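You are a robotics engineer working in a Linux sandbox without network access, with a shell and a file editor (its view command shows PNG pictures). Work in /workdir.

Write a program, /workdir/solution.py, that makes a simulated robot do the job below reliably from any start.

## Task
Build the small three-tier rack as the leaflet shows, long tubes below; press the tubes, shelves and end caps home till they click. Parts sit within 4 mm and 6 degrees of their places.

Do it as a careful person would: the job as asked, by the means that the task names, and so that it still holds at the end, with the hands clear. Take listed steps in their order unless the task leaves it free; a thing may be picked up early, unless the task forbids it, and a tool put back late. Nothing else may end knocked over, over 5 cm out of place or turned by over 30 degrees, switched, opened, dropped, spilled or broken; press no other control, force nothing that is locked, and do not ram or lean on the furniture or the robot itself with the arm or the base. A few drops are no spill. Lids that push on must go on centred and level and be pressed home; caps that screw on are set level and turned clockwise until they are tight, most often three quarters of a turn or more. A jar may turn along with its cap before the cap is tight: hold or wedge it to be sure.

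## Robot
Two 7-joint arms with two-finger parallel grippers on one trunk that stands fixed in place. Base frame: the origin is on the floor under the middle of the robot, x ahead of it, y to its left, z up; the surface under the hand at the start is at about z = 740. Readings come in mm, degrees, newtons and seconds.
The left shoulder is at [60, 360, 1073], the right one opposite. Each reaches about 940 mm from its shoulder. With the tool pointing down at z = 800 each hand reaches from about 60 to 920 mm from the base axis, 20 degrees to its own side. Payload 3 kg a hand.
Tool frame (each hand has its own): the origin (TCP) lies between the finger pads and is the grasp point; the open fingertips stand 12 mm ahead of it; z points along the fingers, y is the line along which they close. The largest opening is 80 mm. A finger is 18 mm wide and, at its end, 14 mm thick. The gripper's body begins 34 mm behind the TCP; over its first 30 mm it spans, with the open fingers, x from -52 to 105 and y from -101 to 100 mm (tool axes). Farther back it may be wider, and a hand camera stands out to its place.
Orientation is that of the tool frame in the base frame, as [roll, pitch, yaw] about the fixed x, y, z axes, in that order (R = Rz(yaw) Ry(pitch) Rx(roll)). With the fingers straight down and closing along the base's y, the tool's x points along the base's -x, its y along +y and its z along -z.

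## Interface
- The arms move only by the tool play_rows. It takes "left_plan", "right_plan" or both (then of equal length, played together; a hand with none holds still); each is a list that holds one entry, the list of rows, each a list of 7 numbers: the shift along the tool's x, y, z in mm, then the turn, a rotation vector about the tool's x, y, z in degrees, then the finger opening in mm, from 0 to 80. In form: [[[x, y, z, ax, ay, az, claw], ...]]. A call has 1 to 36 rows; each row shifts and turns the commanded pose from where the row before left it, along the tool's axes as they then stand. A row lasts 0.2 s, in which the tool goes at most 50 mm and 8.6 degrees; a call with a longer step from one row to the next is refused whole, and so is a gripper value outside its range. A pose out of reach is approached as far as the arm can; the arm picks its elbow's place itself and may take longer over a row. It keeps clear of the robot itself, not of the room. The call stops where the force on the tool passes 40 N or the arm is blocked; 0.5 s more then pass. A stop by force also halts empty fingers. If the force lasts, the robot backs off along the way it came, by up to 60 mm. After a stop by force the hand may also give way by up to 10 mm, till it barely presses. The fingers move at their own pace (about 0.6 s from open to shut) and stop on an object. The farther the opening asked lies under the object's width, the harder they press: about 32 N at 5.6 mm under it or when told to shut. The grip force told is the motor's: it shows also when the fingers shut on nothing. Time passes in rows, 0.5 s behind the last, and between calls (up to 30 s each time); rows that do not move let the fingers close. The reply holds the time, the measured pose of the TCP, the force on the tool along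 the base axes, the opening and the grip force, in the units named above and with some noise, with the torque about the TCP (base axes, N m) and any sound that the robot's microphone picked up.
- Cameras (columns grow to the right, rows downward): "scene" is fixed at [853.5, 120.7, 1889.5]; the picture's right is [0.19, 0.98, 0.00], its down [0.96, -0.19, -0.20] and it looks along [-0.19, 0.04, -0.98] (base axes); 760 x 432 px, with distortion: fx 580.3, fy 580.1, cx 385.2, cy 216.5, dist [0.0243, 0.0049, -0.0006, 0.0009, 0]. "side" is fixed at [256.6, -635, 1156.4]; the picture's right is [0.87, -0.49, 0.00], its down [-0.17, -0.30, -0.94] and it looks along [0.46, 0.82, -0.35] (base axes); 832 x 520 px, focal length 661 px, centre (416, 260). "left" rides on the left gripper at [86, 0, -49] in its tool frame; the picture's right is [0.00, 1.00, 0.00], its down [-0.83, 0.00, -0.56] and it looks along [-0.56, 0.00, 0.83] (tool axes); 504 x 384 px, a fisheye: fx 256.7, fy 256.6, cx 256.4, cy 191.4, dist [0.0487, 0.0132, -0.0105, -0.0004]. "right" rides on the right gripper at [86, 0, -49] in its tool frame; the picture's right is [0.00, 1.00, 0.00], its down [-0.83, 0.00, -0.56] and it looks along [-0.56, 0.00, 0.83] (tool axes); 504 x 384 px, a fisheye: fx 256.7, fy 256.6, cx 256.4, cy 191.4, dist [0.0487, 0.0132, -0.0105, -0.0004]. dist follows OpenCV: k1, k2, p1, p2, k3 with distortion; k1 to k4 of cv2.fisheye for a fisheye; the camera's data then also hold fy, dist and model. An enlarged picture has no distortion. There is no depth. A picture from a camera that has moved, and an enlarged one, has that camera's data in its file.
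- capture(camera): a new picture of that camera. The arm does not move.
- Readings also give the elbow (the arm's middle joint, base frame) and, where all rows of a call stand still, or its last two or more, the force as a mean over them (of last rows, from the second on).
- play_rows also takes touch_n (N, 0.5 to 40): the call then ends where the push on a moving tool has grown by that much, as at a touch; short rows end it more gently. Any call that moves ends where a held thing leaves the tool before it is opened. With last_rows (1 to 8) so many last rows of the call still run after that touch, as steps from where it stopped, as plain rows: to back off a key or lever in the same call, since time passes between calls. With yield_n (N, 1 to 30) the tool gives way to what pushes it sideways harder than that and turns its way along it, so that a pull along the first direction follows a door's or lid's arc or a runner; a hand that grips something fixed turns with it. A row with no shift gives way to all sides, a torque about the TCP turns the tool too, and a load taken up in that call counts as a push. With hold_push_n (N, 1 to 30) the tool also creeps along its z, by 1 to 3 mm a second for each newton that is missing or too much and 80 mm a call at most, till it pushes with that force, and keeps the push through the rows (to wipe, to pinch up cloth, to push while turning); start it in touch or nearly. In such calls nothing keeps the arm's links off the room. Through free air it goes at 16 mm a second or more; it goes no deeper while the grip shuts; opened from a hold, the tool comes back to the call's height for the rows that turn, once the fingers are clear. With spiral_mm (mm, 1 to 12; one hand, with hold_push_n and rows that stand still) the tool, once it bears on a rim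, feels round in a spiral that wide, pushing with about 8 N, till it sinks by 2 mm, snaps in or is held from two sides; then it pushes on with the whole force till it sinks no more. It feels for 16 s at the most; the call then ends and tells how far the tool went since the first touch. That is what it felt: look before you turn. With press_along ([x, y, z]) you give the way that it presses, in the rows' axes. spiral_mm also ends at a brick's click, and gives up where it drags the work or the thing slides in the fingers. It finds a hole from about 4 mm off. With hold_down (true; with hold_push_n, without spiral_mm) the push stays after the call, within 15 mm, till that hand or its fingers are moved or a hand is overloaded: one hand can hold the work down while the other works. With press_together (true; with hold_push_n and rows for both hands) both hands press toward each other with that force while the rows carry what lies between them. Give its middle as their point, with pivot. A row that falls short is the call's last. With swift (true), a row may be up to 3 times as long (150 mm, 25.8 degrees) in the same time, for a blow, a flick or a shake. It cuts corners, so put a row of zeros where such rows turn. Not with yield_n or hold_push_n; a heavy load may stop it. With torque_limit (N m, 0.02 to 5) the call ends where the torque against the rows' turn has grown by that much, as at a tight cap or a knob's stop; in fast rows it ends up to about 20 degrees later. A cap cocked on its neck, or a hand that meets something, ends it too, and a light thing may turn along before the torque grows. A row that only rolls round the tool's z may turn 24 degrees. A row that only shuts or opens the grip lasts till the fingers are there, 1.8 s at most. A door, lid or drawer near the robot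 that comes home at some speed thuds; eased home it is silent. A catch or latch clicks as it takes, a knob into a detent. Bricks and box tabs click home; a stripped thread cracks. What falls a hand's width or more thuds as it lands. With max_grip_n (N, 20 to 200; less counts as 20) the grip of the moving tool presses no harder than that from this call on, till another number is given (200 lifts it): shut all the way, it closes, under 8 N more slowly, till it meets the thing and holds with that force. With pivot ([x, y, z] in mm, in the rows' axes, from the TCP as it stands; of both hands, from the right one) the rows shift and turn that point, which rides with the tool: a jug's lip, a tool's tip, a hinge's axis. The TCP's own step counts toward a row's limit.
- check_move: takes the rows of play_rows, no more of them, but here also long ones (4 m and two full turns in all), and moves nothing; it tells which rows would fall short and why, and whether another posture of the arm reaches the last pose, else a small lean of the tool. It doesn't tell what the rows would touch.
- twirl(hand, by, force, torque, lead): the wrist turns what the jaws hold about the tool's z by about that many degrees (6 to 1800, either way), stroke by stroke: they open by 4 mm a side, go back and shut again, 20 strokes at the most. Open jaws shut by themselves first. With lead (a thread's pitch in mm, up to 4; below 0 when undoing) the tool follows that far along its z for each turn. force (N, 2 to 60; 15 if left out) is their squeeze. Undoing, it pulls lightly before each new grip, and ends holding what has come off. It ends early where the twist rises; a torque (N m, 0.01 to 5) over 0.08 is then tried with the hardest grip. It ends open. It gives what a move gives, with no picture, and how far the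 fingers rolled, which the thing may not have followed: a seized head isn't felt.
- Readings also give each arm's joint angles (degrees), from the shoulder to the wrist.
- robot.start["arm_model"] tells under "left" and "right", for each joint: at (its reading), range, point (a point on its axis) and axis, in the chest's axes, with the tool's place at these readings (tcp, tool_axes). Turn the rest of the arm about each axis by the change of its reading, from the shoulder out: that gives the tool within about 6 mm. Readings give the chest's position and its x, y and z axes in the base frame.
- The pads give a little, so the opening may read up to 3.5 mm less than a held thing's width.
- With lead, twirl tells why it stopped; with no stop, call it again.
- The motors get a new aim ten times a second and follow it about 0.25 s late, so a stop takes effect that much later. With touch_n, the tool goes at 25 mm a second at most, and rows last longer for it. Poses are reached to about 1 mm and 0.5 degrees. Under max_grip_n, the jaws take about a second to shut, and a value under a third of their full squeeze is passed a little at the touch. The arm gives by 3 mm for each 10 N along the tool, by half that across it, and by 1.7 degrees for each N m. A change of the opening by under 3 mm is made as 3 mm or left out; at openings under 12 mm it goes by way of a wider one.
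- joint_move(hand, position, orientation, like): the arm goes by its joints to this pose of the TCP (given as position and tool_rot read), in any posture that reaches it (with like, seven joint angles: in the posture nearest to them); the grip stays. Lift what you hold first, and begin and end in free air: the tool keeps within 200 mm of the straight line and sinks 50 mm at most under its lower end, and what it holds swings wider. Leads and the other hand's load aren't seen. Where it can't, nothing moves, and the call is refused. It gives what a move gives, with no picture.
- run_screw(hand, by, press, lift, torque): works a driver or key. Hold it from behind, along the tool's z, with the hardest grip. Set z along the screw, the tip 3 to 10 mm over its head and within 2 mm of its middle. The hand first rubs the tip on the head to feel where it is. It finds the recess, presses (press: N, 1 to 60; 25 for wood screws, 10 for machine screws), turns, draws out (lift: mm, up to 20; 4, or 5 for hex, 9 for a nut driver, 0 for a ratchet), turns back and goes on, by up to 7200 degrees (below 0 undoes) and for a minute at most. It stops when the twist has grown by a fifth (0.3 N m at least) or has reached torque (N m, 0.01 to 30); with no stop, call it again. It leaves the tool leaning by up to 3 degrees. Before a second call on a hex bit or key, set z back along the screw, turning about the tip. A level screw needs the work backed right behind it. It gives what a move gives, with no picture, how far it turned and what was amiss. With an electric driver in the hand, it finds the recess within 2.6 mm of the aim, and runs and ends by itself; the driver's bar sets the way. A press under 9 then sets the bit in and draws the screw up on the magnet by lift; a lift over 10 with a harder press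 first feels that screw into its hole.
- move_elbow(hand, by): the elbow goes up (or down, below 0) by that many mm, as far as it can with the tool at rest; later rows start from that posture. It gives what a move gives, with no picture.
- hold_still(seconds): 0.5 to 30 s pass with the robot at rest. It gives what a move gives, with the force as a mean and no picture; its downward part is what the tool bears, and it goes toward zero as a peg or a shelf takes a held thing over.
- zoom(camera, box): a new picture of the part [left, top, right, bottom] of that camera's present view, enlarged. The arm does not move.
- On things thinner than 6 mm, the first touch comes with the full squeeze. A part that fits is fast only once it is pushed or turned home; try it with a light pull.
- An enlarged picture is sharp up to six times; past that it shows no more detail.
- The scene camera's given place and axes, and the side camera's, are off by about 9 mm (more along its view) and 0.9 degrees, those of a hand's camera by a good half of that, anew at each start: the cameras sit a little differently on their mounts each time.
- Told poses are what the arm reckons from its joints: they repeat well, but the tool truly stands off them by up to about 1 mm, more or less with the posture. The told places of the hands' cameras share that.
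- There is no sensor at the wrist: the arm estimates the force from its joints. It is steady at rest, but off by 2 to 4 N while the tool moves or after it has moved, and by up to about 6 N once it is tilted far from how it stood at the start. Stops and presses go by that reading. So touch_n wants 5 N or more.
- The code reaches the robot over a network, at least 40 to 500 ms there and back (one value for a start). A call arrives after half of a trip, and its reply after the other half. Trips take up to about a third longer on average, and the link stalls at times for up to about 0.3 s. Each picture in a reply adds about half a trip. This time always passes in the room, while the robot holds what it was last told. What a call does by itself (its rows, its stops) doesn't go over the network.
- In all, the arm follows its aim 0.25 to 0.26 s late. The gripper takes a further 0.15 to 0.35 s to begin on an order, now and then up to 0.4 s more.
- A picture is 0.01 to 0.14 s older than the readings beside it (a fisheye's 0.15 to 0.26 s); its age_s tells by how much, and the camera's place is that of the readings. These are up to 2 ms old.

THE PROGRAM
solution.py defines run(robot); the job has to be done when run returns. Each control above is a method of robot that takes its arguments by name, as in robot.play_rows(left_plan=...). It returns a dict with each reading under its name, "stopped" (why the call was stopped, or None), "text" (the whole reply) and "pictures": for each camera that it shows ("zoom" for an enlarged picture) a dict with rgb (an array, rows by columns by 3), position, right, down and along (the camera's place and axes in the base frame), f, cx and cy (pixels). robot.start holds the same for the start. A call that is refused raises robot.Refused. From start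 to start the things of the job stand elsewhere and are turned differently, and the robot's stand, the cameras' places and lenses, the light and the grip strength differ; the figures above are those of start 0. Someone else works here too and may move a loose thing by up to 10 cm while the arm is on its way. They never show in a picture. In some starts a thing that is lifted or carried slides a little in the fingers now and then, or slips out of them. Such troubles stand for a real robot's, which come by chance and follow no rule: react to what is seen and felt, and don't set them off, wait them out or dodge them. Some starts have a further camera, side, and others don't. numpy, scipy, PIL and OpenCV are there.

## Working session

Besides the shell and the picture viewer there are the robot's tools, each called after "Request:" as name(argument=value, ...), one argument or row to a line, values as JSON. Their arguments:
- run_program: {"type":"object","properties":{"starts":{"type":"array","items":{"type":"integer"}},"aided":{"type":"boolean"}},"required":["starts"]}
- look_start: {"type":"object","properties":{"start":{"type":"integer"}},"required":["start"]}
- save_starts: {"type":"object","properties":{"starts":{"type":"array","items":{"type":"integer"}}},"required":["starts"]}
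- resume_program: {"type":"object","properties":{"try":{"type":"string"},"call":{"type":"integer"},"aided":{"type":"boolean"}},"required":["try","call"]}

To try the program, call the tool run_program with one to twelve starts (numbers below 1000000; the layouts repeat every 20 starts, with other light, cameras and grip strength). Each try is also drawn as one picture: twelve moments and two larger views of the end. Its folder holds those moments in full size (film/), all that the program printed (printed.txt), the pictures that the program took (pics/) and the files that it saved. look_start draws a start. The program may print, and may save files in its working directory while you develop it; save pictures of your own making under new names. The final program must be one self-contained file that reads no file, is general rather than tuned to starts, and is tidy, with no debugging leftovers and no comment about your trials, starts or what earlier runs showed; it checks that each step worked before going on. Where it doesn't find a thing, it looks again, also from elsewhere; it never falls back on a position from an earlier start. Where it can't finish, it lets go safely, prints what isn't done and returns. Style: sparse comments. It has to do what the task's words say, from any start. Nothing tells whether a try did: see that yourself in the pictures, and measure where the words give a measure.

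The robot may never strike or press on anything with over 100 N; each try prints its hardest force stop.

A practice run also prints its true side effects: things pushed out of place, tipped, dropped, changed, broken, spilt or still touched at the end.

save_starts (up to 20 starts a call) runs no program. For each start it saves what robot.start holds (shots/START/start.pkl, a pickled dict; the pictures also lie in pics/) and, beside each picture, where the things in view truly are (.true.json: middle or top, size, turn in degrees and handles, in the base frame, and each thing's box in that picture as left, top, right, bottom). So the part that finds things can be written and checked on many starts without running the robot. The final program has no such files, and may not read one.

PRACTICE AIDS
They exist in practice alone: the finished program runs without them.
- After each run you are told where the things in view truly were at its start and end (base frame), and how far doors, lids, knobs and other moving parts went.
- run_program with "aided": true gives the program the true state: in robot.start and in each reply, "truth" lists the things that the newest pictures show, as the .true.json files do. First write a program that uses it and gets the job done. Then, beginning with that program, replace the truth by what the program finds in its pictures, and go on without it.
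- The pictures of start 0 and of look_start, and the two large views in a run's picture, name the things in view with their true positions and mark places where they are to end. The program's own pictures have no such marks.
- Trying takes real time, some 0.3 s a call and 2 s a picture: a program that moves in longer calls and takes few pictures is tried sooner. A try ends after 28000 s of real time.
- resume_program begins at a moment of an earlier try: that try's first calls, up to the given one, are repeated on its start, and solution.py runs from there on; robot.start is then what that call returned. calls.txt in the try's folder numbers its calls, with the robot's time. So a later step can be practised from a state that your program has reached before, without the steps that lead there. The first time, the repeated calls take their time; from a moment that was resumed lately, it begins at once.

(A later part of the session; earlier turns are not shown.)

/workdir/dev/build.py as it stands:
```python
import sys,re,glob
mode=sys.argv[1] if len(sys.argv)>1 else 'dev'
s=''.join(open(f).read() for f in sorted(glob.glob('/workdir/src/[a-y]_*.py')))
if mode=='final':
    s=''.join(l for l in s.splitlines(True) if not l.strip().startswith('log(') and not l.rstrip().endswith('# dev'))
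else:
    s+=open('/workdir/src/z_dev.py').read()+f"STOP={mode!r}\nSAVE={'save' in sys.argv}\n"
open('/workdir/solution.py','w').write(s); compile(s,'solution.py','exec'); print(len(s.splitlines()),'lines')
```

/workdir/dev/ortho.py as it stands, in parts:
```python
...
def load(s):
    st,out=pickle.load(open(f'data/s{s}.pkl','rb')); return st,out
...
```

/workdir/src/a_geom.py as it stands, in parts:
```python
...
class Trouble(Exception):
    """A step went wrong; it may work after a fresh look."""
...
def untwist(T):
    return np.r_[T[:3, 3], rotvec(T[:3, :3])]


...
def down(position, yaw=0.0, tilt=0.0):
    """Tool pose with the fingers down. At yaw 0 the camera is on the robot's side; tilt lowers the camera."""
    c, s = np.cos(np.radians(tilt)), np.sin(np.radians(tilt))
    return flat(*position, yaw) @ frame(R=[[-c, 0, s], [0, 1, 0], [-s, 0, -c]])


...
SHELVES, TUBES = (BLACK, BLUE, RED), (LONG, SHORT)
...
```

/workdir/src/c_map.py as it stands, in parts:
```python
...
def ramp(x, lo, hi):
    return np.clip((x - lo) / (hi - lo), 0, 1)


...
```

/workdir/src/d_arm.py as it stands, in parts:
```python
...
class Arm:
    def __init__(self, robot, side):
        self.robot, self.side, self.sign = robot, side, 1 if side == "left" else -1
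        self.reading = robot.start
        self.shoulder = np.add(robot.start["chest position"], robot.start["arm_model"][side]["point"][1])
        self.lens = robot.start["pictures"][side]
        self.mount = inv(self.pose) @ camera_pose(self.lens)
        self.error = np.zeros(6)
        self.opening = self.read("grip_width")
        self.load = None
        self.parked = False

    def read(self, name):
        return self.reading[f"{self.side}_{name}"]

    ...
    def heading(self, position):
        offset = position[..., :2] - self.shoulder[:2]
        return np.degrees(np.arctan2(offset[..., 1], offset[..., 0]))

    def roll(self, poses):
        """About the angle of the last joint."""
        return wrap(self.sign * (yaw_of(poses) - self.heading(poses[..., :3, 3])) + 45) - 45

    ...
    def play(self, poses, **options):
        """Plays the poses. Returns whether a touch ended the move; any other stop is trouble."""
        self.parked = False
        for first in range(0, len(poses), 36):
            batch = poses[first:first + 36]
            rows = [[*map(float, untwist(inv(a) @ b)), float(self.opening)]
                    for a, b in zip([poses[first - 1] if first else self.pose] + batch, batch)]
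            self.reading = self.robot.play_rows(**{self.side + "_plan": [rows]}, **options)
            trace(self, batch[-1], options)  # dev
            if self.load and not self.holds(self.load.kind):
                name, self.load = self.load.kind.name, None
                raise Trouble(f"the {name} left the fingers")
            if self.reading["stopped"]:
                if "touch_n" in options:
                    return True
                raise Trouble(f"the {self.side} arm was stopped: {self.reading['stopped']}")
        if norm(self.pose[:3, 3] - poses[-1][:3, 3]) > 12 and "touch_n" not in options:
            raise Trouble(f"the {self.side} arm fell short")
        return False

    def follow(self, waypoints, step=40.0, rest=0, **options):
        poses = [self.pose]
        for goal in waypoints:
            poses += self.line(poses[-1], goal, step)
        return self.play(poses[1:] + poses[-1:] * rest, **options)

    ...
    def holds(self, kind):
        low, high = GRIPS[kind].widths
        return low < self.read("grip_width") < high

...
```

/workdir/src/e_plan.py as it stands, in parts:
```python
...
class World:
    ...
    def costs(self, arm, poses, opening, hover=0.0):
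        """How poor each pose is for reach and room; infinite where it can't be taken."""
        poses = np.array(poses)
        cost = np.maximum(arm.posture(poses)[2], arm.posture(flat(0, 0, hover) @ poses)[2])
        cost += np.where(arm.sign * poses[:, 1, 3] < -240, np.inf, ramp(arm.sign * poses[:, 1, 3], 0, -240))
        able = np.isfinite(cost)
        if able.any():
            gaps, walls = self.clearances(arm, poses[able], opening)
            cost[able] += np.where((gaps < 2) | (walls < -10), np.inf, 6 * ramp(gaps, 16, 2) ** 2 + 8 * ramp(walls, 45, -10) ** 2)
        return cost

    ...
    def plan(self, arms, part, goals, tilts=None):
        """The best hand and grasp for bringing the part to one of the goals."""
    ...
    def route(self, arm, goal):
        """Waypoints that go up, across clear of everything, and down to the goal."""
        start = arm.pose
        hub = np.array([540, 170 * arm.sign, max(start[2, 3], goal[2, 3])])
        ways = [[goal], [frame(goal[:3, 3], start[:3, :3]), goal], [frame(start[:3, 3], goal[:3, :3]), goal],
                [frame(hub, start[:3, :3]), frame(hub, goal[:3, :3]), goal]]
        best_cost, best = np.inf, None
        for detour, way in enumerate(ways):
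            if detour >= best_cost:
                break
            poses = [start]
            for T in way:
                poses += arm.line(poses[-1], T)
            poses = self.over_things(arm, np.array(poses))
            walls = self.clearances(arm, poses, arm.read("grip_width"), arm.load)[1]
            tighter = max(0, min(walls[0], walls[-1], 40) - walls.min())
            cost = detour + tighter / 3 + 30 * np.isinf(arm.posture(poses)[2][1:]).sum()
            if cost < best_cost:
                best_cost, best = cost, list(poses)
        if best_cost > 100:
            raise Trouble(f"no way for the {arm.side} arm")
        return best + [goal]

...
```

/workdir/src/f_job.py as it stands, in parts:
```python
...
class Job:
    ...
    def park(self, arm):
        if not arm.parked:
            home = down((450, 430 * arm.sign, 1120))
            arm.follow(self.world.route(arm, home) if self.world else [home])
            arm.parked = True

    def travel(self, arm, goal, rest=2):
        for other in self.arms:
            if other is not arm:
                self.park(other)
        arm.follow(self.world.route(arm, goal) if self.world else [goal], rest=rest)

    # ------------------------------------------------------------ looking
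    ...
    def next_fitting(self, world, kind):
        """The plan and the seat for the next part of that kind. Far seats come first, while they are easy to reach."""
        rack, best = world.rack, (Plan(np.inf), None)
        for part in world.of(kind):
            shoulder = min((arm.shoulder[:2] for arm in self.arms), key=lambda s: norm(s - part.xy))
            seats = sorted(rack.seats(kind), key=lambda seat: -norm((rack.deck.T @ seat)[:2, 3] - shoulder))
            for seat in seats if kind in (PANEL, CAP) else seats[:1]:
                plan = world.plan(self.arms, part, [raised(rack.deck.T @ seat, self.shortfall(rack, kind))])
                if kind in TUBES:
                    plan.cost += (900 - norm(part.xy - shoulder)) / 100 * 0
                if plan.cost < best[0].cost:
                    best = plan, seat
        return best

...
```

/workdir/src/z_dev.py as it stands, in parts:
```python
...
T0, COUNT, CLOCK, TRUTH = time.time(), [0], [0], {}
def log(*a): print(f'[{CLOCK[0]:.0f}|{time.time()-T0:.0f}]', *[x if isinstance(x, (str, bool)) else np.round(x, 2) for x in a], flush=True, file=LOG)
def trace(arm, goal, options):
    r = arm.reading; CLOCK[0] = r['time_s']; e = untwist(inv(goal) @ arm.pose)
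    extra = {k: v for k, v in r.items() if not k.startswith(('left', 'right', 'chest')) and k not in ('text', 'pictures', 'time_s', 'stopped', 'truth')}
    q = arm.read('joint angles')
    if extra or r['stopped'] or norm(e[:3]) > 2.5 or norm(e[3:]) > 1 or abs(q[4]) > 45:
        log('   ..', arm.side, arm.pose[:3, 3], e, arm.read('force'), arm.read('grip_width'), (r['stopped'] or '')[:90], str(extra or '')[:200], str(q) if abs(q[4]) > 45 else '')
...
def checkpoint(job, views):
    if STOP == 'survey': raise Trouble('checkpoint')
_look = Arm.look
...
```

```bash
cd /workdir; python3 - <<'E'
import re
def sub(f,a,b):
    s=open(f).read(); assert s.count(a)==1,(f,a,s.count(a)); open(f,'w').write(s.replace(a,b))
sub('src/d_arm.py','self.opening = self.read("grip_width")\n        self.load = None\n','self.opening = min(self.read("grip_width"), 80)\n        self.home = down((390, 390 * self.sign, 1130))\n        self.load = None\n')
sub('src/d_arm.py','''            trace(self, batch[-1], options)  # dev
            if self.load and not self.holds(self.load.kind):
                name, self.load = self.load.kind.name, None
                raise Trouble(f"the {name} left the fingers")
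''','''            trace(self, batch[-1], options)  # dev
            self.check_load()
''')
sub('src/d_arm.py','''    def follow(self,''','''    def check_load(self):
        if self.load and not self.holds(self.load.kind):
            name, self.load = self.load.kind.name, None
            raise Trouble(f"the {name} left the fingers")

    def straighten(self):
        """Straight moves let the elbow wander sideways; this brings it back with the tool at rest."""
        joints, pose = self.read("joint angles"), self.pose
        if abs(joints[2]) > 16:
            like = [-self.sign * self.heading(pose[:3, 3]), joints[1], 0, joints[3], 0, joints[5], self.roll(pose)]
            try:
                self.reading = self.robot.joint_move(hand=self.side, position=self.read("position"),
                                                     orientation=self.read("tool_rot"), like=[*map(float, like)])
            except self.robot.Refused:
                log('refused joint move')
                return
            log('   straight', self.side, joints, self.read("joint angles")[2], untwist(inv(pose) @ self.pose))
            self.check_load()

    def follow(self,''')
sub('src/f_job.py','''            home = down((450, 430 * arm.sign, 1120))
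            arm.follow(self.world.route(arm, home) if self.world else [home])
            arm.parked = True

    def travel(self, arm, goal, rest=2):
        for other in self.arms:
            if other is not arm:
                self.park(other)
        arm.follow(self.world.route(arm, goal) if self.world else [goal], rest=rest)
''','''            arm.follow(self.world.route(arm, arm.home) if self.world else [arm.home])
            arm.straighten()
            arm.parked = True

    def travel(self, arm, goal, rest=2):
        for other in self.arms:
            if other is not arm:
                self.park(other)
        arm.follow(self.world.route(arm, goal) if self.world else [goal])
        arm.straighten()
        arm.follow([goal], rest=rest)
''')
sub('src/e_plan.py','''        """Waypoints that go up, across clear of everything, and down to the goal."""''','''        """Waypoints that go up and across, clear of everything, and end over the goal."""''')
sub('src/e_plan.py','return best + [goal]','return best')
sub('src/e_plan.py','''        cost += np.where(arm.sign * poses[:, 1, 3] < -240, np.inf, ramp(arm.sign * poses[:, 1, 3], 0, -240))
''','''        apart = norm(poses[:, :2, 3] - arm.home[:2, 3] * [1, -1], axis=1)
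        cost += np.where(apart < 230, np.inf, 2 * ramp(apart, 330, 230) + ramp(arm.sign * poses[:, 1, 3], 0, -240))
''')
sub('src/f_job.py','''                if kind in TUBES:
                    plan.cost += (900 - norm(part.xy - shoulder)) / 100 * 0
''','')
sub('src/z_dev.py',"""not in ('text', 'pictures', 'time_s', 'stopped', 'truth')}""","""not in ('text', 'pictures', 'time_s', 'stopped', 'truth') and not k.startswith(('hardest', 'stops so'))}""")
sub('src/z_dev.py',"""    if STOP == 'survey'""","""    w = job.world; pickle.dump((w.room.top, [(p.kind.name, p.T) for p in w.parts], TRUTH), open('world.pkl', 'wb'))
    if STOP == 'survey'""")
E
python3 dev/build.py survey save
```

```text
1502 lines
```

Request:
run_program(
  starts=[40,41,42,43,44,45,46,47,48,49],
  aided=true,
)

```text
start 40: the program ran to its end; ended at 109 s after 56 calls; force stops 0; side effects: none; picture: runs/025_start40/film.png
truly, at the start (base frame, mm): black rack shelf middle [721.0, 151.0, 759.0], turned -2.0 degrees; stiff side panel middle [493.0, -151.0, 766.0], turned -4.0 degrees; stiff side panel middle [591.0, -214.0, 766.0], turned -118.0 degrees; stiff side panel middle [682.0, -13.0, 766.0], turned -25.0 degrees; stiff side panel middle [645.0, -143.0, 766.0], turned 96.0 degrees; long rack tube middle [832.0, 13.0, 807.0], turned -85.0 degrees; long rack tube middle [836.0, -34.0, 807.0], turned -85.0 degrees; long rack tube middle [840.0, -82.0, 807.0], turned -85.0 degrees; long rack tube middle [844.0, -130.0, 807.0], turned -85.0 degrees; blue rack shelf middle [792.0, 553.0, 759.0], turned -85.0 degrees; short rack tube middle [784.0, 10.0, 790.0], turned -85.0 degrees; short rack tube middle [788.0, -38.0, 790.0], turned -85.0 degrees; short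 rack tube middle [792.0, -86.0, 790.0], turned -85.0 degrees; short rack tube middle [796.0, -134.0, 790.0], turned -85.0 degrees; red rack shelf middle [577.0, 608.0, 759.0], turned 128.0 degrees; end cap middle [553.0, 343.0, 750.0], turned 179.0 degrees
truly, at the end (base frame, mm): black rack shelf middle [721.0, 151.0, 759.0], turned -2.0 degrees; stiff side panel middle [493.0, -151.0, 766.0], turned -4.0 degrees; stiff side panel middle [591.0, -214.0, 766.0], turned -118.0 degrees; stiff side panel middle [682.0, -13.0, 766.0], turned -25.0 degrees; stiff side panel middle [645.0, -143.0, 766.0], turned 96.0 degrees; long rack tube middle [832.0, 13.0, 807.0], turned -85.0 degrees; long rack tube middle [836.0, -34.0, 807.0], turned -85.0 degrees; long rack tube middle [840.0, -82.0, 807.0], turned -85.0 degrees; long rack tube middle [844.0, -130.0, 807.0], turned -85.0 degrees; blue rack shelf middle [792.0, 553.0, 759.0], turned -85.0 degrees; short rack tube middle [784.0, 10.0, 790.0], turned -85.0 degrees; short rack tube middle [788.0, -38.0, 790.0], turned -85.0 degrees; short rack tube middle [792.0, -86.0, 790.0], turned -85.0 degrees; short rack tube middle [796.0, -134.0, 790.0], turned -85.0 degrees; red rack shelf middle [577.0, 608.0, 759.0], turned 128.0 degrees; end cap middle [553.0, 343.0, 750.0], turned 179.0 degrees
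Stopped: checkpoint. Not fitted: long tube, long tube, long tube, long tube, side panel, side panel, blue shelf, short tube, short tube, short tube, short tube, side panel, side panel, red shelf, end cap, end cap, end cap, end cap

start 41: the program ran to its end; ended at 126 s after 55 calls; force stops 0; side effects: none; picture: runs/025_start41/film.png
truly, at the start (base frame, mm): black rack shelf middle [806.0, 125.0, 759.0], turned -89.0 degrees; stiff side panel middle [674.0, 12.0, 766.0], turned -12.0 degrees; stiff side panel middle [661.0, -174.0, 766.0], turned 100.0 degrees; stiff side panel middle [670.0, -294.0, 766.0], turned -179.0 degrees; stiff side panel middle [548.0, -213.0, 766.0], turned -3.0 degrees; long rack tube middle [850.0, -60.0, 807.0], turned -95.0 degrees; long rack tube middle [846.0, -107.0, 807.0], turned -95.0 degrees; long rack tube middle [842.0, -155.0, 807.0], turned -95.0 degrees; long rack tube middle [838.0, -203.0, 807.0], turned -95.0 degrees; blue rack shelf middle [835.0, 408.0, 759.0], turned -91.0 degrees; short rack tube middle [803.0, -55.0, 790.0], turned -95.0 degrees; short rack tube middle [799.0, -103.0, 790.0], turned -95.0 degrees; short rack tube middle [794.0, -151.0, 790.0], turned -95.0 degrees; short rack tube middle [790.0, -199.0, 790.0], turned -95.0 degrees; red rack shelf middle [632.0, 321.0, 759.0], turned 93.0 degrees; end cap middle [710.0, 155.0, 750.0], turned 119.0 degrees
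truly, at the end (base frame, mm): black rack shelf middle [806.0, 125.0, 759.0], turned -89.0 degrees; stiff side panel middle [674.0, 12.0, 766.0], turned -12.0 degrees; stiff side panel middle [661.0, -174.0, 766.0], turned 100.0 degrees; stiff side panel middle [670.0, -294.0, 766.0], turned -179.0 degrees; stiff side panel middle [548.0, -213.0, 766.0], turned -3.0 degrees; long rack tube middle [850.0, -60.0, 807.0], turned -95.0 degrees; long rack tube middle [846.0, -107.0, 807.0], turned -95.0 degrees; long rack tube middle [842.0, -155.0, 807.0], turned -95.0 degrees; long rack tube middle [838.0, -203.0, 807.0], turned -95.0 degrees; blue rack shelf middle [835.0, 408.0, 759.0], turned -91.0 degrees; short rack tube middle [803.0, -55.0, 790.0], turned -95.0 degrees; short rack tube middle [799.0, -103.0, 790.0], turned -95.0 degrees; short rack tube middle [794.0, -151.0, 790.0], turned -95.0 degrees; short rack tube middle [790.0, -199.0, 790.0], turned -95.0 degrees; red rack shelf middle [632.0, 321.0, 759.0], turned 93.0 degrees; end cap middle [710.0, 155.0, 750.0], turned 119.0 degrees
Stopped: checkpoint. Not fitted: long tube, long tube, long tube, long tube, side panel, side panel, blue shelf, short tube, short tube, short tube, short tube, side panel, side panel, red shelf, end cap, end cap, end cap, end cap

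start 42: the program ran to its end; ended at 125 s after 56 calls; force stops 0; side effects: none; picture: runs/025_start42/film.png
truly, at the start (base frame, mm): black rack shelf middle [681.0, 141.0, 759.0], turned 106.0 degrees; stiff side panel middle [505.0, -24.0, 766.0], turned 73.0 degrees; stiff side panel middle [591.0, -80.0, 766.0], turned -179.0 degrees; stiff side panel middle [453.0, -177.0, 766.0], turned 2.0 degrees; stiff side panel middle [516.0, -174.0, 766.0], turned -161.0 degrees; long rack tube middle [695.0, -39.0, 807.0], turned -77.0 degrees; long rack tube middle [706.0, -86.0, 807.0], turned -77.0 degrees; long rack tube middle [717.0, -133.0, 807.0], turned -77.0 degrees; long rack tube middle [728.0, -180.0, 807.0], turned -77.0 degrees; blue rack shelf middle [657.0, 468.0, 759.0], turned 32.0 degrees; short rack tube middle [648.0, -50.0, 790.0], turned -77.0 degrees; short rack tube middle [659.0, -97.0, 790.0], turned -77.0 degrees; short rack tube middle [670.0, -144.0, 790.0], turned -77.0 degrees; short rack tube middle [681.0, -190.0, 790.0], turned -77.0 degrees; red rack shelf middle [441.0, 539.0, 759.0], turned -96.0 degrees; end cap middle [470.0, 327.0, 750.0], turned 82.0 degrees
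truly, at the end (base frame, mm): black rack shelf middle [681.0, 141.0, 759.0], turned 106.0 degrees; stiff side panel middle [505.0, -24.0, 766.0], turned 73.0 degrees; stiff side panel middle [591.0, -80.0, 766.0], turned -179.0 degrees; stiff side panel middle [453.0, -177.0, 766.0], turned 2.0 degrees; stiff side panel middle [516.0, -174.0, 766.0], turned -161.0 degrees; long rack tube middle [695.0, -39.0, 807.0], turned -77.0 degrees; long rack tube middle [706.0, -86.0, 807.0], turned -77.0 degrees; long rack tube middle [717.0, -133.0, 807.0], turned -77.0 degrees; long rack tube middle [728.0, -180.0, 807.0], turned -77.0 degrees; blue rack shelf middle [657.0, 468.0, 759.0], turned 32.0 degrees; short rack tube middle [648.0, -50.0, 790.0], turned -77.0 degrees; short rack tube middle [659.0, -97.0, 790.0], turned -77.0 degrees; short rack tube middle [670.0, -144.0, 790.0], turned -77.0 degrees; short rack tube middle [681.0, -190.0, 790.0], turned -77.0 degrees; red rack shelf middle [441.0, 539.0, 759.0], turned -96.0 degrees; end cap middle [470.0, 327.0, 750.0], turned 82.0 degrees
Stopped: checkpoint. Not fitted: long tube, long tube, long tube, long tube, side panel, side panel, blue shelf, short tube, short tube, short tube, short tube, side panel, side panel, red shelf, end cap, end cap, end cap, end cap

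start 43: the program ran to its end; ended at 125 s after 56 calls; force stops 0; side effects: none; picture: runs/025_start43/film.png
truly, at the start (base frame, mm): black rack shelf middle [725.0, 192.0, 759.0], turned -93.0 degrees; stiff side panel middle [667.0, -3.0, 766.0], turned 79.0 degrees; stiff side panel middle [547.0, -166.0, 766.0], turned -95.0 degrees; stiff side panel middle [550.0, -246.0, 766.0], turned -112.0 degrees; stiff side panel middle [504.0, -54.0, 766.0], turned 128.0 degrees; long rack tube middle [835.0, -56.0, 807.0], turned -93.0 degrees; long rack tube middle [832.0, -104.0, 807.0], turned -93.0 degrees; long rack tube middle [830.0, -152.0, 807.0], turned -93.0 degrees; long rack tube middle [828.0, -200.0, 807.0], turned -93.0 degrees; blue rack shelf middle [854.0, 524.0, 759.0], turned -1.0 degrees; short rack tube middle [787.0, -54.0, 790.0], turned -93.0 degrees; short rack tube middle [784.0, -102.0, 790.0], turned -93.0 degrees; short rack tube middle [782.0, -149.0, 790.0], turned -93.0 degrees; short rack tube middle [780.0, -197.0, 790.0], turned -93.0 degrees; red rack shelf middle [594.0, 524.0, 759.0], turned -113.0 degrees; end cap middle [746.0, 401.0, 750.0], turned -19.0 degrees
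truly, at the end (base frame, mm): black rack shelf middle [725.0, 192.0, 759.0], turned -93.0 degrees; stiff side panel middle [667.0, -3.0, 766.0], turned 79.0 degrees; stiff side panel middle [547.0, -166.0, 766.0], turned -95.0 degrees; stiff side panel middle [550.0, -246.0, 766.0], turned -112.0 degrees; stiff side panel middle [504.0, -54.0, 766.0], turned 128.0 degrees; long rack tube middle [835.0, -56.0, 807.0], turned -93.0 degrees; long rack tube middle [832.0, -104.0, 807.0], turned -93.0 degrees; long rack tube middle [830.0, -152.0, 807.0], turned -93.0 degrees; long rack tube middle [828.0, -200.0, 807.0], turned -93.0 degrees; blue rack shelf middle [854.0, 524.0, 759.0], turned -1.0 degrees; short rack tube middle [787.0, -54.0, 790.0], turned -93.0 degrees; short rack tube middle [784.0, -102.0, 790.0], turned -93.0 degrees; short rack tube middle [782.0, -149.0, 790.0], turned -93.0 degrees; short rack tube middle [780.0, -197.0, 790.0], turned -93.0 degrees; red rack shelf middle [594.0, 524.0, 759.0], turned -113.0 degrees; end cap middle [746.0, 401.0, 750.0], turned -19.0 degrees
Stopped: checkpoint. Not fitted: long tube, long tube, long tube, long tube, side panel, side panel, blue shelf, short tube, short tube, short tube, short tube, side panel, side panel, red shelf, end cap, end cap, end cap, end cap

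start 44: the program ran to its end; ended at 210 s after 112 calls; force stops 0; side effects: none; picture: runs/025_start44/film.png
truly, at the start (base frame, mm): black rack shelf middle [638.0, 318.0, 759.0], turned 40.0 degrees; stiff side panel middle [435.0, 267.0, 766.0], turned 176.0 degrees; stiff side panel middle [527.0, -38.0, 766.0], turned 108.0 degrees; stiff side panel middle [763.0, -127.0, 766.0], turned 78.0 degrees; stiff side panel middle [508.0, 92.0, 766.0], turned 131.0 degrees; long rack tube middle [738.0, 88.0, 807.0], turned -97.0 degrees; long rack tube middle [732.0, 40.0, 807.0], turned -97.0 degrees; long rack tube middle [726.0, -7.0, 807.0], turned -97.0 degrees; long rack tube middle [720.0, -55.0, 807.0], turned -97.0 degrees; blue rack shelf middle [765.0, 583.0, 759.0], turned -132.0 degrees; short rack tube middle [690.0, 94.0, 790.0], turned -97.0 degrees; short rack tube middle [684.0, 46.0, 790.0], turned -97.0 degrees; short rack tube middle [678.0, -1.0, 790.0], turned -97.0 degrees; short rack tube middle [672.0, -49.0, 790.0], turned -97.0 degrees; red rack shelf middle [537.0, 613.0, 759.0], turned 90.0 degrees; end cap middle [440.0, 443.0, 750.0], turned -111.0 degrees
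truly, at the end (base frame, mm): black rack shelf middle [638.0, 318.0, 759.0], turned 40.0 degrees; stiff side panel middle [435.0, 267.0, 766.0], turned 176.0 degrees; stiff side panel middle [527.0, -38.0, 766.0], turned 108.0 degrees; stiff side panel middle [763.0, -127.0, 766.0], turned 78.0 degrees; stiff side panel middle [508.0, 92.0, 766.0], turned 131.0 degrees; long rack tube middle [738.0, 88.0, 807.0], turned -97.0 degrees; long rack tube middle [732.0, 40.0, 807.0], turned -97.0 degrees; long rack tube middle [726.0, -7.0, 807.0], turned -97.0 degrees; long rack tube middle [720.0, -55.0, 807.0], turned -97.0 degrees; blue rack shelf middle [765.0, 583.0, 759.0], turned -132.0 degrees; short rack tube middle [690.0, 94.0, 790.0], turned -97.0 degrees; short rack tube middle [684.0, 46.0, 790.0], turned -97.0 degrees; short rack tube middle [678.0, -1.0, 790.0], turned -97.0 degrees; short rack tube middle [672.0, -49.0, 790.0], turned -97.0 degrees; red rack shelf middle [537.0, 613.0, 759.0], turned 90.0 degrees; end cap middle [440.0, 443.0, 750.0], turned -111.0 degrees
Not found yet: side panel
Not found yet: side panel
Not found yet: side panel
Stopped: checkpoint. Not fitted: long tube, long tube, long tube, long tube, side panel, side panel, blue shelf, short tube, short tube, short tube, short tube, side panel, side panel, red shelf, end cap, end cap, end cap, end cap

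start 45: the program ran to its end; ended at 107 s after 56 calls; force stops 0; side effects: none; picture: runs/025_start45/film.png
truly, at the start (base frame, mm): black rack shelf middle [634.0, 155.0, 759.0], turned 96.0 degrees; stiff side panel middle [563.0, -101.0, 766.0], turned 99.0 degrees; stiff side panel middle [576.0, -207.0, 766.0], turned 99.0 degrees; stiff side panel middle [545.0, -317.0, 766.0], turned -118.0 degrees; stiff side panel middle [530.0, -254.0, 766.0], turned -90.0 degrees; long rack tube middle [775.0, -120.0, 807.0], turned -91.0 degrees; long rack tube middle [775.0, -168.0, 807.0], turned -91.0 degrees; long rack tube middle [774.0, -216.0, 807.0], turned -91.0 degrees; long rack tube middle [774.0, -264.0, 807.0], turned -91.0 degrees; blue rack shelf middle [726.0, 444.0, 759.0], turned 68.0 degrees; short rack tube middle [727.0, -120.0, 790.0], turned -91.0 degrees; short rack tube middle [727.0, -168.0, 790.0], turned -91.0 degrees; short rack tube middle [726.0, -216.0, 790.0], turned -91.0 degrees; short rack tube middle [726.0, -264.0, 790.0], turned -91.0 degrees; red rack shelf middle [539.0, 511.0, 759.0], turned -89.0 degrees; end cap middle [474.0, 343.0, 750.0], turned 68.0 degrees
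truly, at the end (base frame, mm): black rack shelf middle [634.0, 155.0, 759.0], turned 96.0 degrees; stiff side panel middle [563.0, -101.0, 766.0], turned 99.0 degrees; stiff side panel middle [576.0, -207.0, 766.0], turned 99.0 degrees; stiff side panel middle [545.0, -317.0, 766.0], turned -118.0 degrees; stiff side panel middle [530.0, -254.0, 766.0], turned -90.0 degrees; long rack tube middle [775.0, -120.0, 807.0], turned -91.0 degrees; long rack tube middle [775.0, -168.0, 807.0], turned -91.0 degrees; long rack tube middle [774.0, -216.0, 807.0], turned -91.0 degrees; long rack tube middle [774.0, -264.0, 807.0], turned -91.0 degrees; blue rack shelf middle [726.0, 444.0, 759.0], turned 68.0 degrees; short rack tube middle [727.0, -120.0, 790.0], turned -91.0 degrees; short rack tube middle [727.0, -168.0, 790.0], turned -91.0 degrees; short rack tube middle [726.0, -216.0, 790.0], turned -91.0 degrees; short rack tube middle [726.0, -264.0, 790.0], turned -91.0 degrees; red rack shelf middle [539.0, 511.0, 759.0], turned -89.0 degrees; end cap middle [474.0, 343.0, 750.0], turned 68.0 degrees
Stopped: checkpoint. Not fitted: long tube, long tube, long tube, long tube, side panel, side panel, blue shelf, short tube, short tube, short tube, short tube, side panel, side panel, red shelf, end cap, end cap, end cap, end cap

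start 46: the program ran to its end; ended at 110 s after 55 calls; force stops 0; side effects: none; picture: runs/025_start46/film.png
truly, at the start (base frame, mm): black rack shelf middle [740.0, 322.0, 759.0], turned -80.0 degrees; stiff side panel middle [564.0, 40.0, 766.0], turned 158.0 degrees; stiff side panel middle [579.0, -170.0, 766.0], turned 78.0 degrees; stiff side panel middle [679.0, 43.0, 766.0], turned 170.0 degrees; stiff side panel middle [478.0, -76.0, 766.0], turned 1.0 degrees; long rack tube middle [789.0, 24.0, 807.0], turned -90.0 degrees; long rack tube middle [789.0, -24.0, 807.0], turned -90.0 degrees; long rack tube middle [789.0, -72.0, 807.0], turned -90.0 degrees; long rack tube middle [789.0, -120.0, 807.0], turned -90.0 degrees; blue rack shelf middle [747.0, 606.0, 759.0], turned 169.0 degrees; short rack tube middle [741.0, 24.0, 790.0], turned -90.0 degrees; short rack tube middle [741.0, -24.0, 790.0], turned -90.0 degrees; short rack tube middle [741.0, -72.0, 790.0], turned -90.0 degrees; short rack tube middle [741.0, -120.0, 790.0], turned -90.0 degrees; red rack shelf middle [541.0, 536.0, 759.0], turned -91.0 degrees; end cap middle [507.0, 262.0, 750.0], turned -94.0 degrees
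truly, at the end (base frame, mm): black rack shelf middle [740.0, 322.0, 759.0], turned -80.0 degrees; stiff side panel middle [564.0, 40.0, 766.0], turned 158.0 degrees; stiff side panel middle [579.0, -170.0, 766.0], turned 78.0 degrees; stiff side panel middle [679.0, 43.0, 766.0], turned 170.0 degrees; stiff side panel middle [478.0, -76.0, 766.0], turned 1.0 degrees; long rack tube middle [789.0, 24.0, 807.0], turned -90.0 degrees; long rack tube middle [789.0, -24.0, 807.0], turned -90.0 degrees; long rack tube middle [789.0, -72.0, 807.0], turned -90.0 degrees; long rack tube middle [789.0, -120.0, 807.0], turned -90.0 degrees; blue rack shelf middle [747.0, 606.0, 759.0], turned 169.0 degrees; short rack tube middle [741.0, 24.0, 790.0], turned -90.0 degrees; short rack tube middle [741.0, -24.0, 790.0], turned -90.0 degrees; short rack tube middle [741.0, -72.0, 790.0], turned -90.0 degrees; short rack tube middle [741.0, -120.0, 790.0], turned -90.0 degrees; red rack shelf middle [541.0, 536.0, 759.0], turned -91.0 degrees; end cap middle [507.0, 262.0, 750.0], turned -94.0 degrees
Stopped: checkpoint. Not fitted: long tube, long tube, long tube, long tube, side panel, side panel, blue shelf, short tube, short tube, short tube, short tube, side panel, side panel, red shelf, end cap, end cap, end cap, end cap

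start 47: the program ran to its end; ended at 122 s after 58 calls; force stops 0; side effects: none; picture: runs/025_start47/film.png
truly, at the start (base frame, mm): black rack shelf middle [607.0, 149.0, 759.0], turned -90.0 degrees; stiff side panel middle [428.0, -15.0, 766.0], turned 95.0 degrees; stiff side panel middle [483.0, -170.0, 766.0], turned 64.0 degrees; stiff side panel middle [517.0, -314.0, 766.0], turned -86.0 degrees; stiff side panel middle [377.0, -297.0, 766.0], turned 120.0 degrees; long rack tube middle [664.0, -105.0, 807.0], turned -102.0 degrees; long rack tube middle [654.0, -152.0, 807.0], turned -102.0 degrees; long rack tube middle [644.0, -199.0, 807.0], turned -102.0 degrees; long rack tube middle [634.0, -246.0, 807.0], turned -102.0 degrees; blue rack shelf middle [582.0, 404.0, 759.0], turned -13.0 degrees; short rack tube middle [617.0, -95.0, 790.0], turned -102.0 degrees; short rack tube middle [607.0, -142.0, 790.0], turned -102.0 degrees; short rack tube middle [597.0, -189.0, 790.0], turned -102.0 degrees; short rack tube middle [587.0, -236.0, 790.0], turned -102.0 degrees; red rack shelf middle [376.0, 475.0, 759.0], turned 89.0 degrees; end cap middle [416.0, 272.0, 750.0], turned -6.0 degrees
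truly, at the end (base frame, mm): black rack shelf middle [607.0, 149.0, 759.0], turned -90.0 degrees; stiff side panel middle [428.0, -15.0, 766.0], turned 95.0 degrees; stiff side panel middle [483.0, -170.0, 766.0], turned 64.0 degrees; stiff side panel middle [517.0, -314.0, 766.0], turned -86.0 degrees; stiff side panel middle [377.0, -297.0, 766.0], turned 120.0 degrees; long rack tube middle [664.0, -105.0, 807.0], turned -102.0 degrees; long rack tube middle [654.0, -152.0, 807.0], turned -102.0 degrees; long rack tube middle [644.0, -199.0, 807.0], turned -102.0 degrees; long rack tube middle [634.0, -246.0, 807.0], turned -102.0 degrees; blue rack shelf middle [582.0, 404.0, 759.0], turned -13.0 degrees; short rack tube middle [617.0, -95.0, 790.0], turned -102.0 degrees; short rack tube middle [607.0, -142.0, 790.0], turned -102.0 degrees; short rack tube middle [597.0, -189.0, 790.0], turned -102.0 degrees; short rack tube middle [587.0, -236.0, 790.0], turned -102.0 degrees; red rack shelf middle [376.0, 475.0, 759.0], turned 89.0 degrees; end cap middle [416.0, 272.0, 750.0], turned -6.0 degrees
Stopped: checkpoint. Not fitted: long tube, long tube, long tube, long tube, side panel, side panel, blue shelf, short tube, short tube, short tube, short tube, side panel, side panel, red shelf, end cap, end cap, end cap, end cap

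start 48: the program ran to its end; ended at 105 s after 54 calls; force stops 0; side effects: none; picture: runs/025_start48/film.png
truly, at the start (base frame, mm): black rack shelf middle [760.0, 138.0, 759.0], turned -97.0 degrees; stiff side panel middle [504.0, -229.0, 766.0], turned -13.0 degrees; stiff side panel middle [633.0, -305.0, 766.0], turned 109.0 degrees; stiff side panel middle [682.0, -61.0, 766.0], turned 179.0 degrees; stiff side panel middle [518.0, -84.0, 766.0], turned -176.0 degrees; long rack tube middle [835.0, -92.0, 807.0], turned -82.0 degrees; long rack tube middle [842.0, -140.0, 807.0], turned -82.0 degrees; long rack tube middle [848.0, -187.0, 807.0], turned -82.0 degrees; long rack tube middle [855.0, -235.0, 807.0], turned -82.0 degrees; blue rack shelf middle [763.0, 460.0, 759.0], turned -112.0 degrees; short rack tube middle [788.0, -99.0, 790.0], turned -82.0 degrees; short rack tube middle [794.0, -146.0, 790.0], turned -82.0 degrees; short rack tube middle [801.0, -194.0, 790.0], turned -82.0 degrees; short rack tube middle [807.0, -241.0, 790.0], turned -82.0 degrees; red rack shelf middle [543.0, 474.0, 759.0], turned -86.0 degrees; end cap middle [545.0, 311.0, 750.0], turned 164.0 degrees
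truly, at the end (base frame, mm): black rack shelf middle [760.0, 138.0, 759.0], turned -97.0 degrees; stiff side panel middle [504.0, -229.0, 766.0], turned -13.0 degrees; stiff side panel middle [633.0, -305.0, 766.0], turned 109.0 degrees; stiff side panel middle [682.0, -61.0, 766.0], turned 179.0 degrees; stiff side panel middle [518.0, -84.0, 766.0], turned -176.0 degrees; long rack tube middle [835.0, -92.0, 807.0], turned -82.0 degrees; long rack tube middle [842.0, -140.0, 807.0], turned -82.0 degrees; long rack tube middle [848.0, -187.0, 807.0], turned -82.0 degrees; long rack tube middle [855.0, -235.0, 807.0], turned -82.0 degrees; blue rack shelf middle [763.0, 460.0, 759.0], turned -112.0 degrees; short rack tube middle [788.0, -99.0, 790.0], turned -82.0 degrees; short rack tube middle [794.0, -146.0, 790.0], turned -82.0 degrees; short rack tube middle [801.0, -194.0, 790.0], turned -82.0 degrees; short rack tube middle [807.0, -241.0, 790.0], turned -82.0 degrees; red rack shelf middle [543.0, 474.0, 759.0], turned -86.0 degrees; end cap middle [545.0, 311.0, 750.0], turned 164.0 degrees
Stopped: checkpoint. Not fitted: long tube, long tube, long tube, long tube, side panel, side panel, blue shelf, short tube, short tube, short tube, short tube, side panel, side panel, red shelf, end cap, end cap, end cap, end cap

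start 49: the program ran to its end; ended at 114 s after 56 calls; force stops 0; side effects: none; picture: runs/025_start49/film.png
truly, at the start (base frame, mm): black rack shelf middle [718.0, 189.0, 759.0], turned 59.0 degrees; stiff side panel middle [667.0, -140.0, 766.0], turned 179.0 degrees; stiff side panel middle [527.0, -12.0, 766.0], turned -84.0 degrees; stiff side panel middle [530.0, -222.0, 766.0], turned -76.0 degrees; stiff side panel middle [556.0, -141.0, 766.0], turned -116.0 degrees; long rack tube middle [832.0, -36.0, 807.0], turned -113.0 degrees; long rack tube middle [814.0, -80.0, 807.0], turned -113.0 degrees; long rack tube middle [795.0, -124.0, 807.0], turned -113.0 degrees; long rack tube middle [777.0, -168.0, 807.0], turned -113.0 degrees; blue rack shelf middle [886.0, 532.0, 759.0], turned 179.0 degrees; short rack tube middle [788.0, -17.0, 790.0], turned -113.0 degrees; short rack tube middle [770.0, -61.0, 790.0], turned -113.0 degrees; short rack tube middle [751.0, -106.0, 790.0], turned -113.0 degrees; short rack tube middle [732.0, -150.0, 790.0], turned -113.0 degrees; red rack shelf middle [541.0, 520.0, 759.0], turned 85.0 degrees; end cap middle [707.0, 408.0, 750.0], turned -3.0 degrees
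truly, at the end (base frame, mm): black rack shelf middle [718.0, 189.0, 759.0], turned 59.0 degrees; stiff side panel middle [667.0, -140.0, 766.0], turned 179.0 degrees; stiff side panel middle [527.0, -12.0, 766.0], turned -84.0 degrees; stiff side panel middle [530.0, -222.0, 766.0], turned -76.0 degrees; stiff side panel middle [556.0, -141.0, 766.0], turned -116.0 degrees; long rack tube middle [832.0, -36.0, 807.0], turned -113.0 degrees; long rack tube middle [814.0, -80.0, 807.0], turned -113.0 degrees; long rack tube middle [795.0, -124.0, 807.0], turned -113.0 degrees; long rack tube middle [777.0, -168.0, 807.0], turned -113.0 degrees; blue rack shelf middle [886.0, 532.0, 759.0], turned 179.0 degrees; short rack tube middle [788.0, -17.0, 790.0], turned -113.0 degrees; short rack tube middle [770.0, -61.0, 790.0], turned -113.0 degrees; short rack tube middle [751.0, -106.0, 790.0], turned -113.0 degrees; short rack tube middle [732.0, -150.0, 790.0], turned -113.0 degrees; red rack shelf middle [541.0, 520.0, 759.0], turned 85.0 degrees; end cap middle [707.0, 408.0, 750.0], turned -3.0 degrees
Stopped: checkpoint. Not fitted: long tube, long tube, long tube, long tube, side panel, side panel, blue shelf, short tube, short tube, short tube, short tube, side panel, side panel, red shelf, end cap, end cap, end cap, end cap
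```

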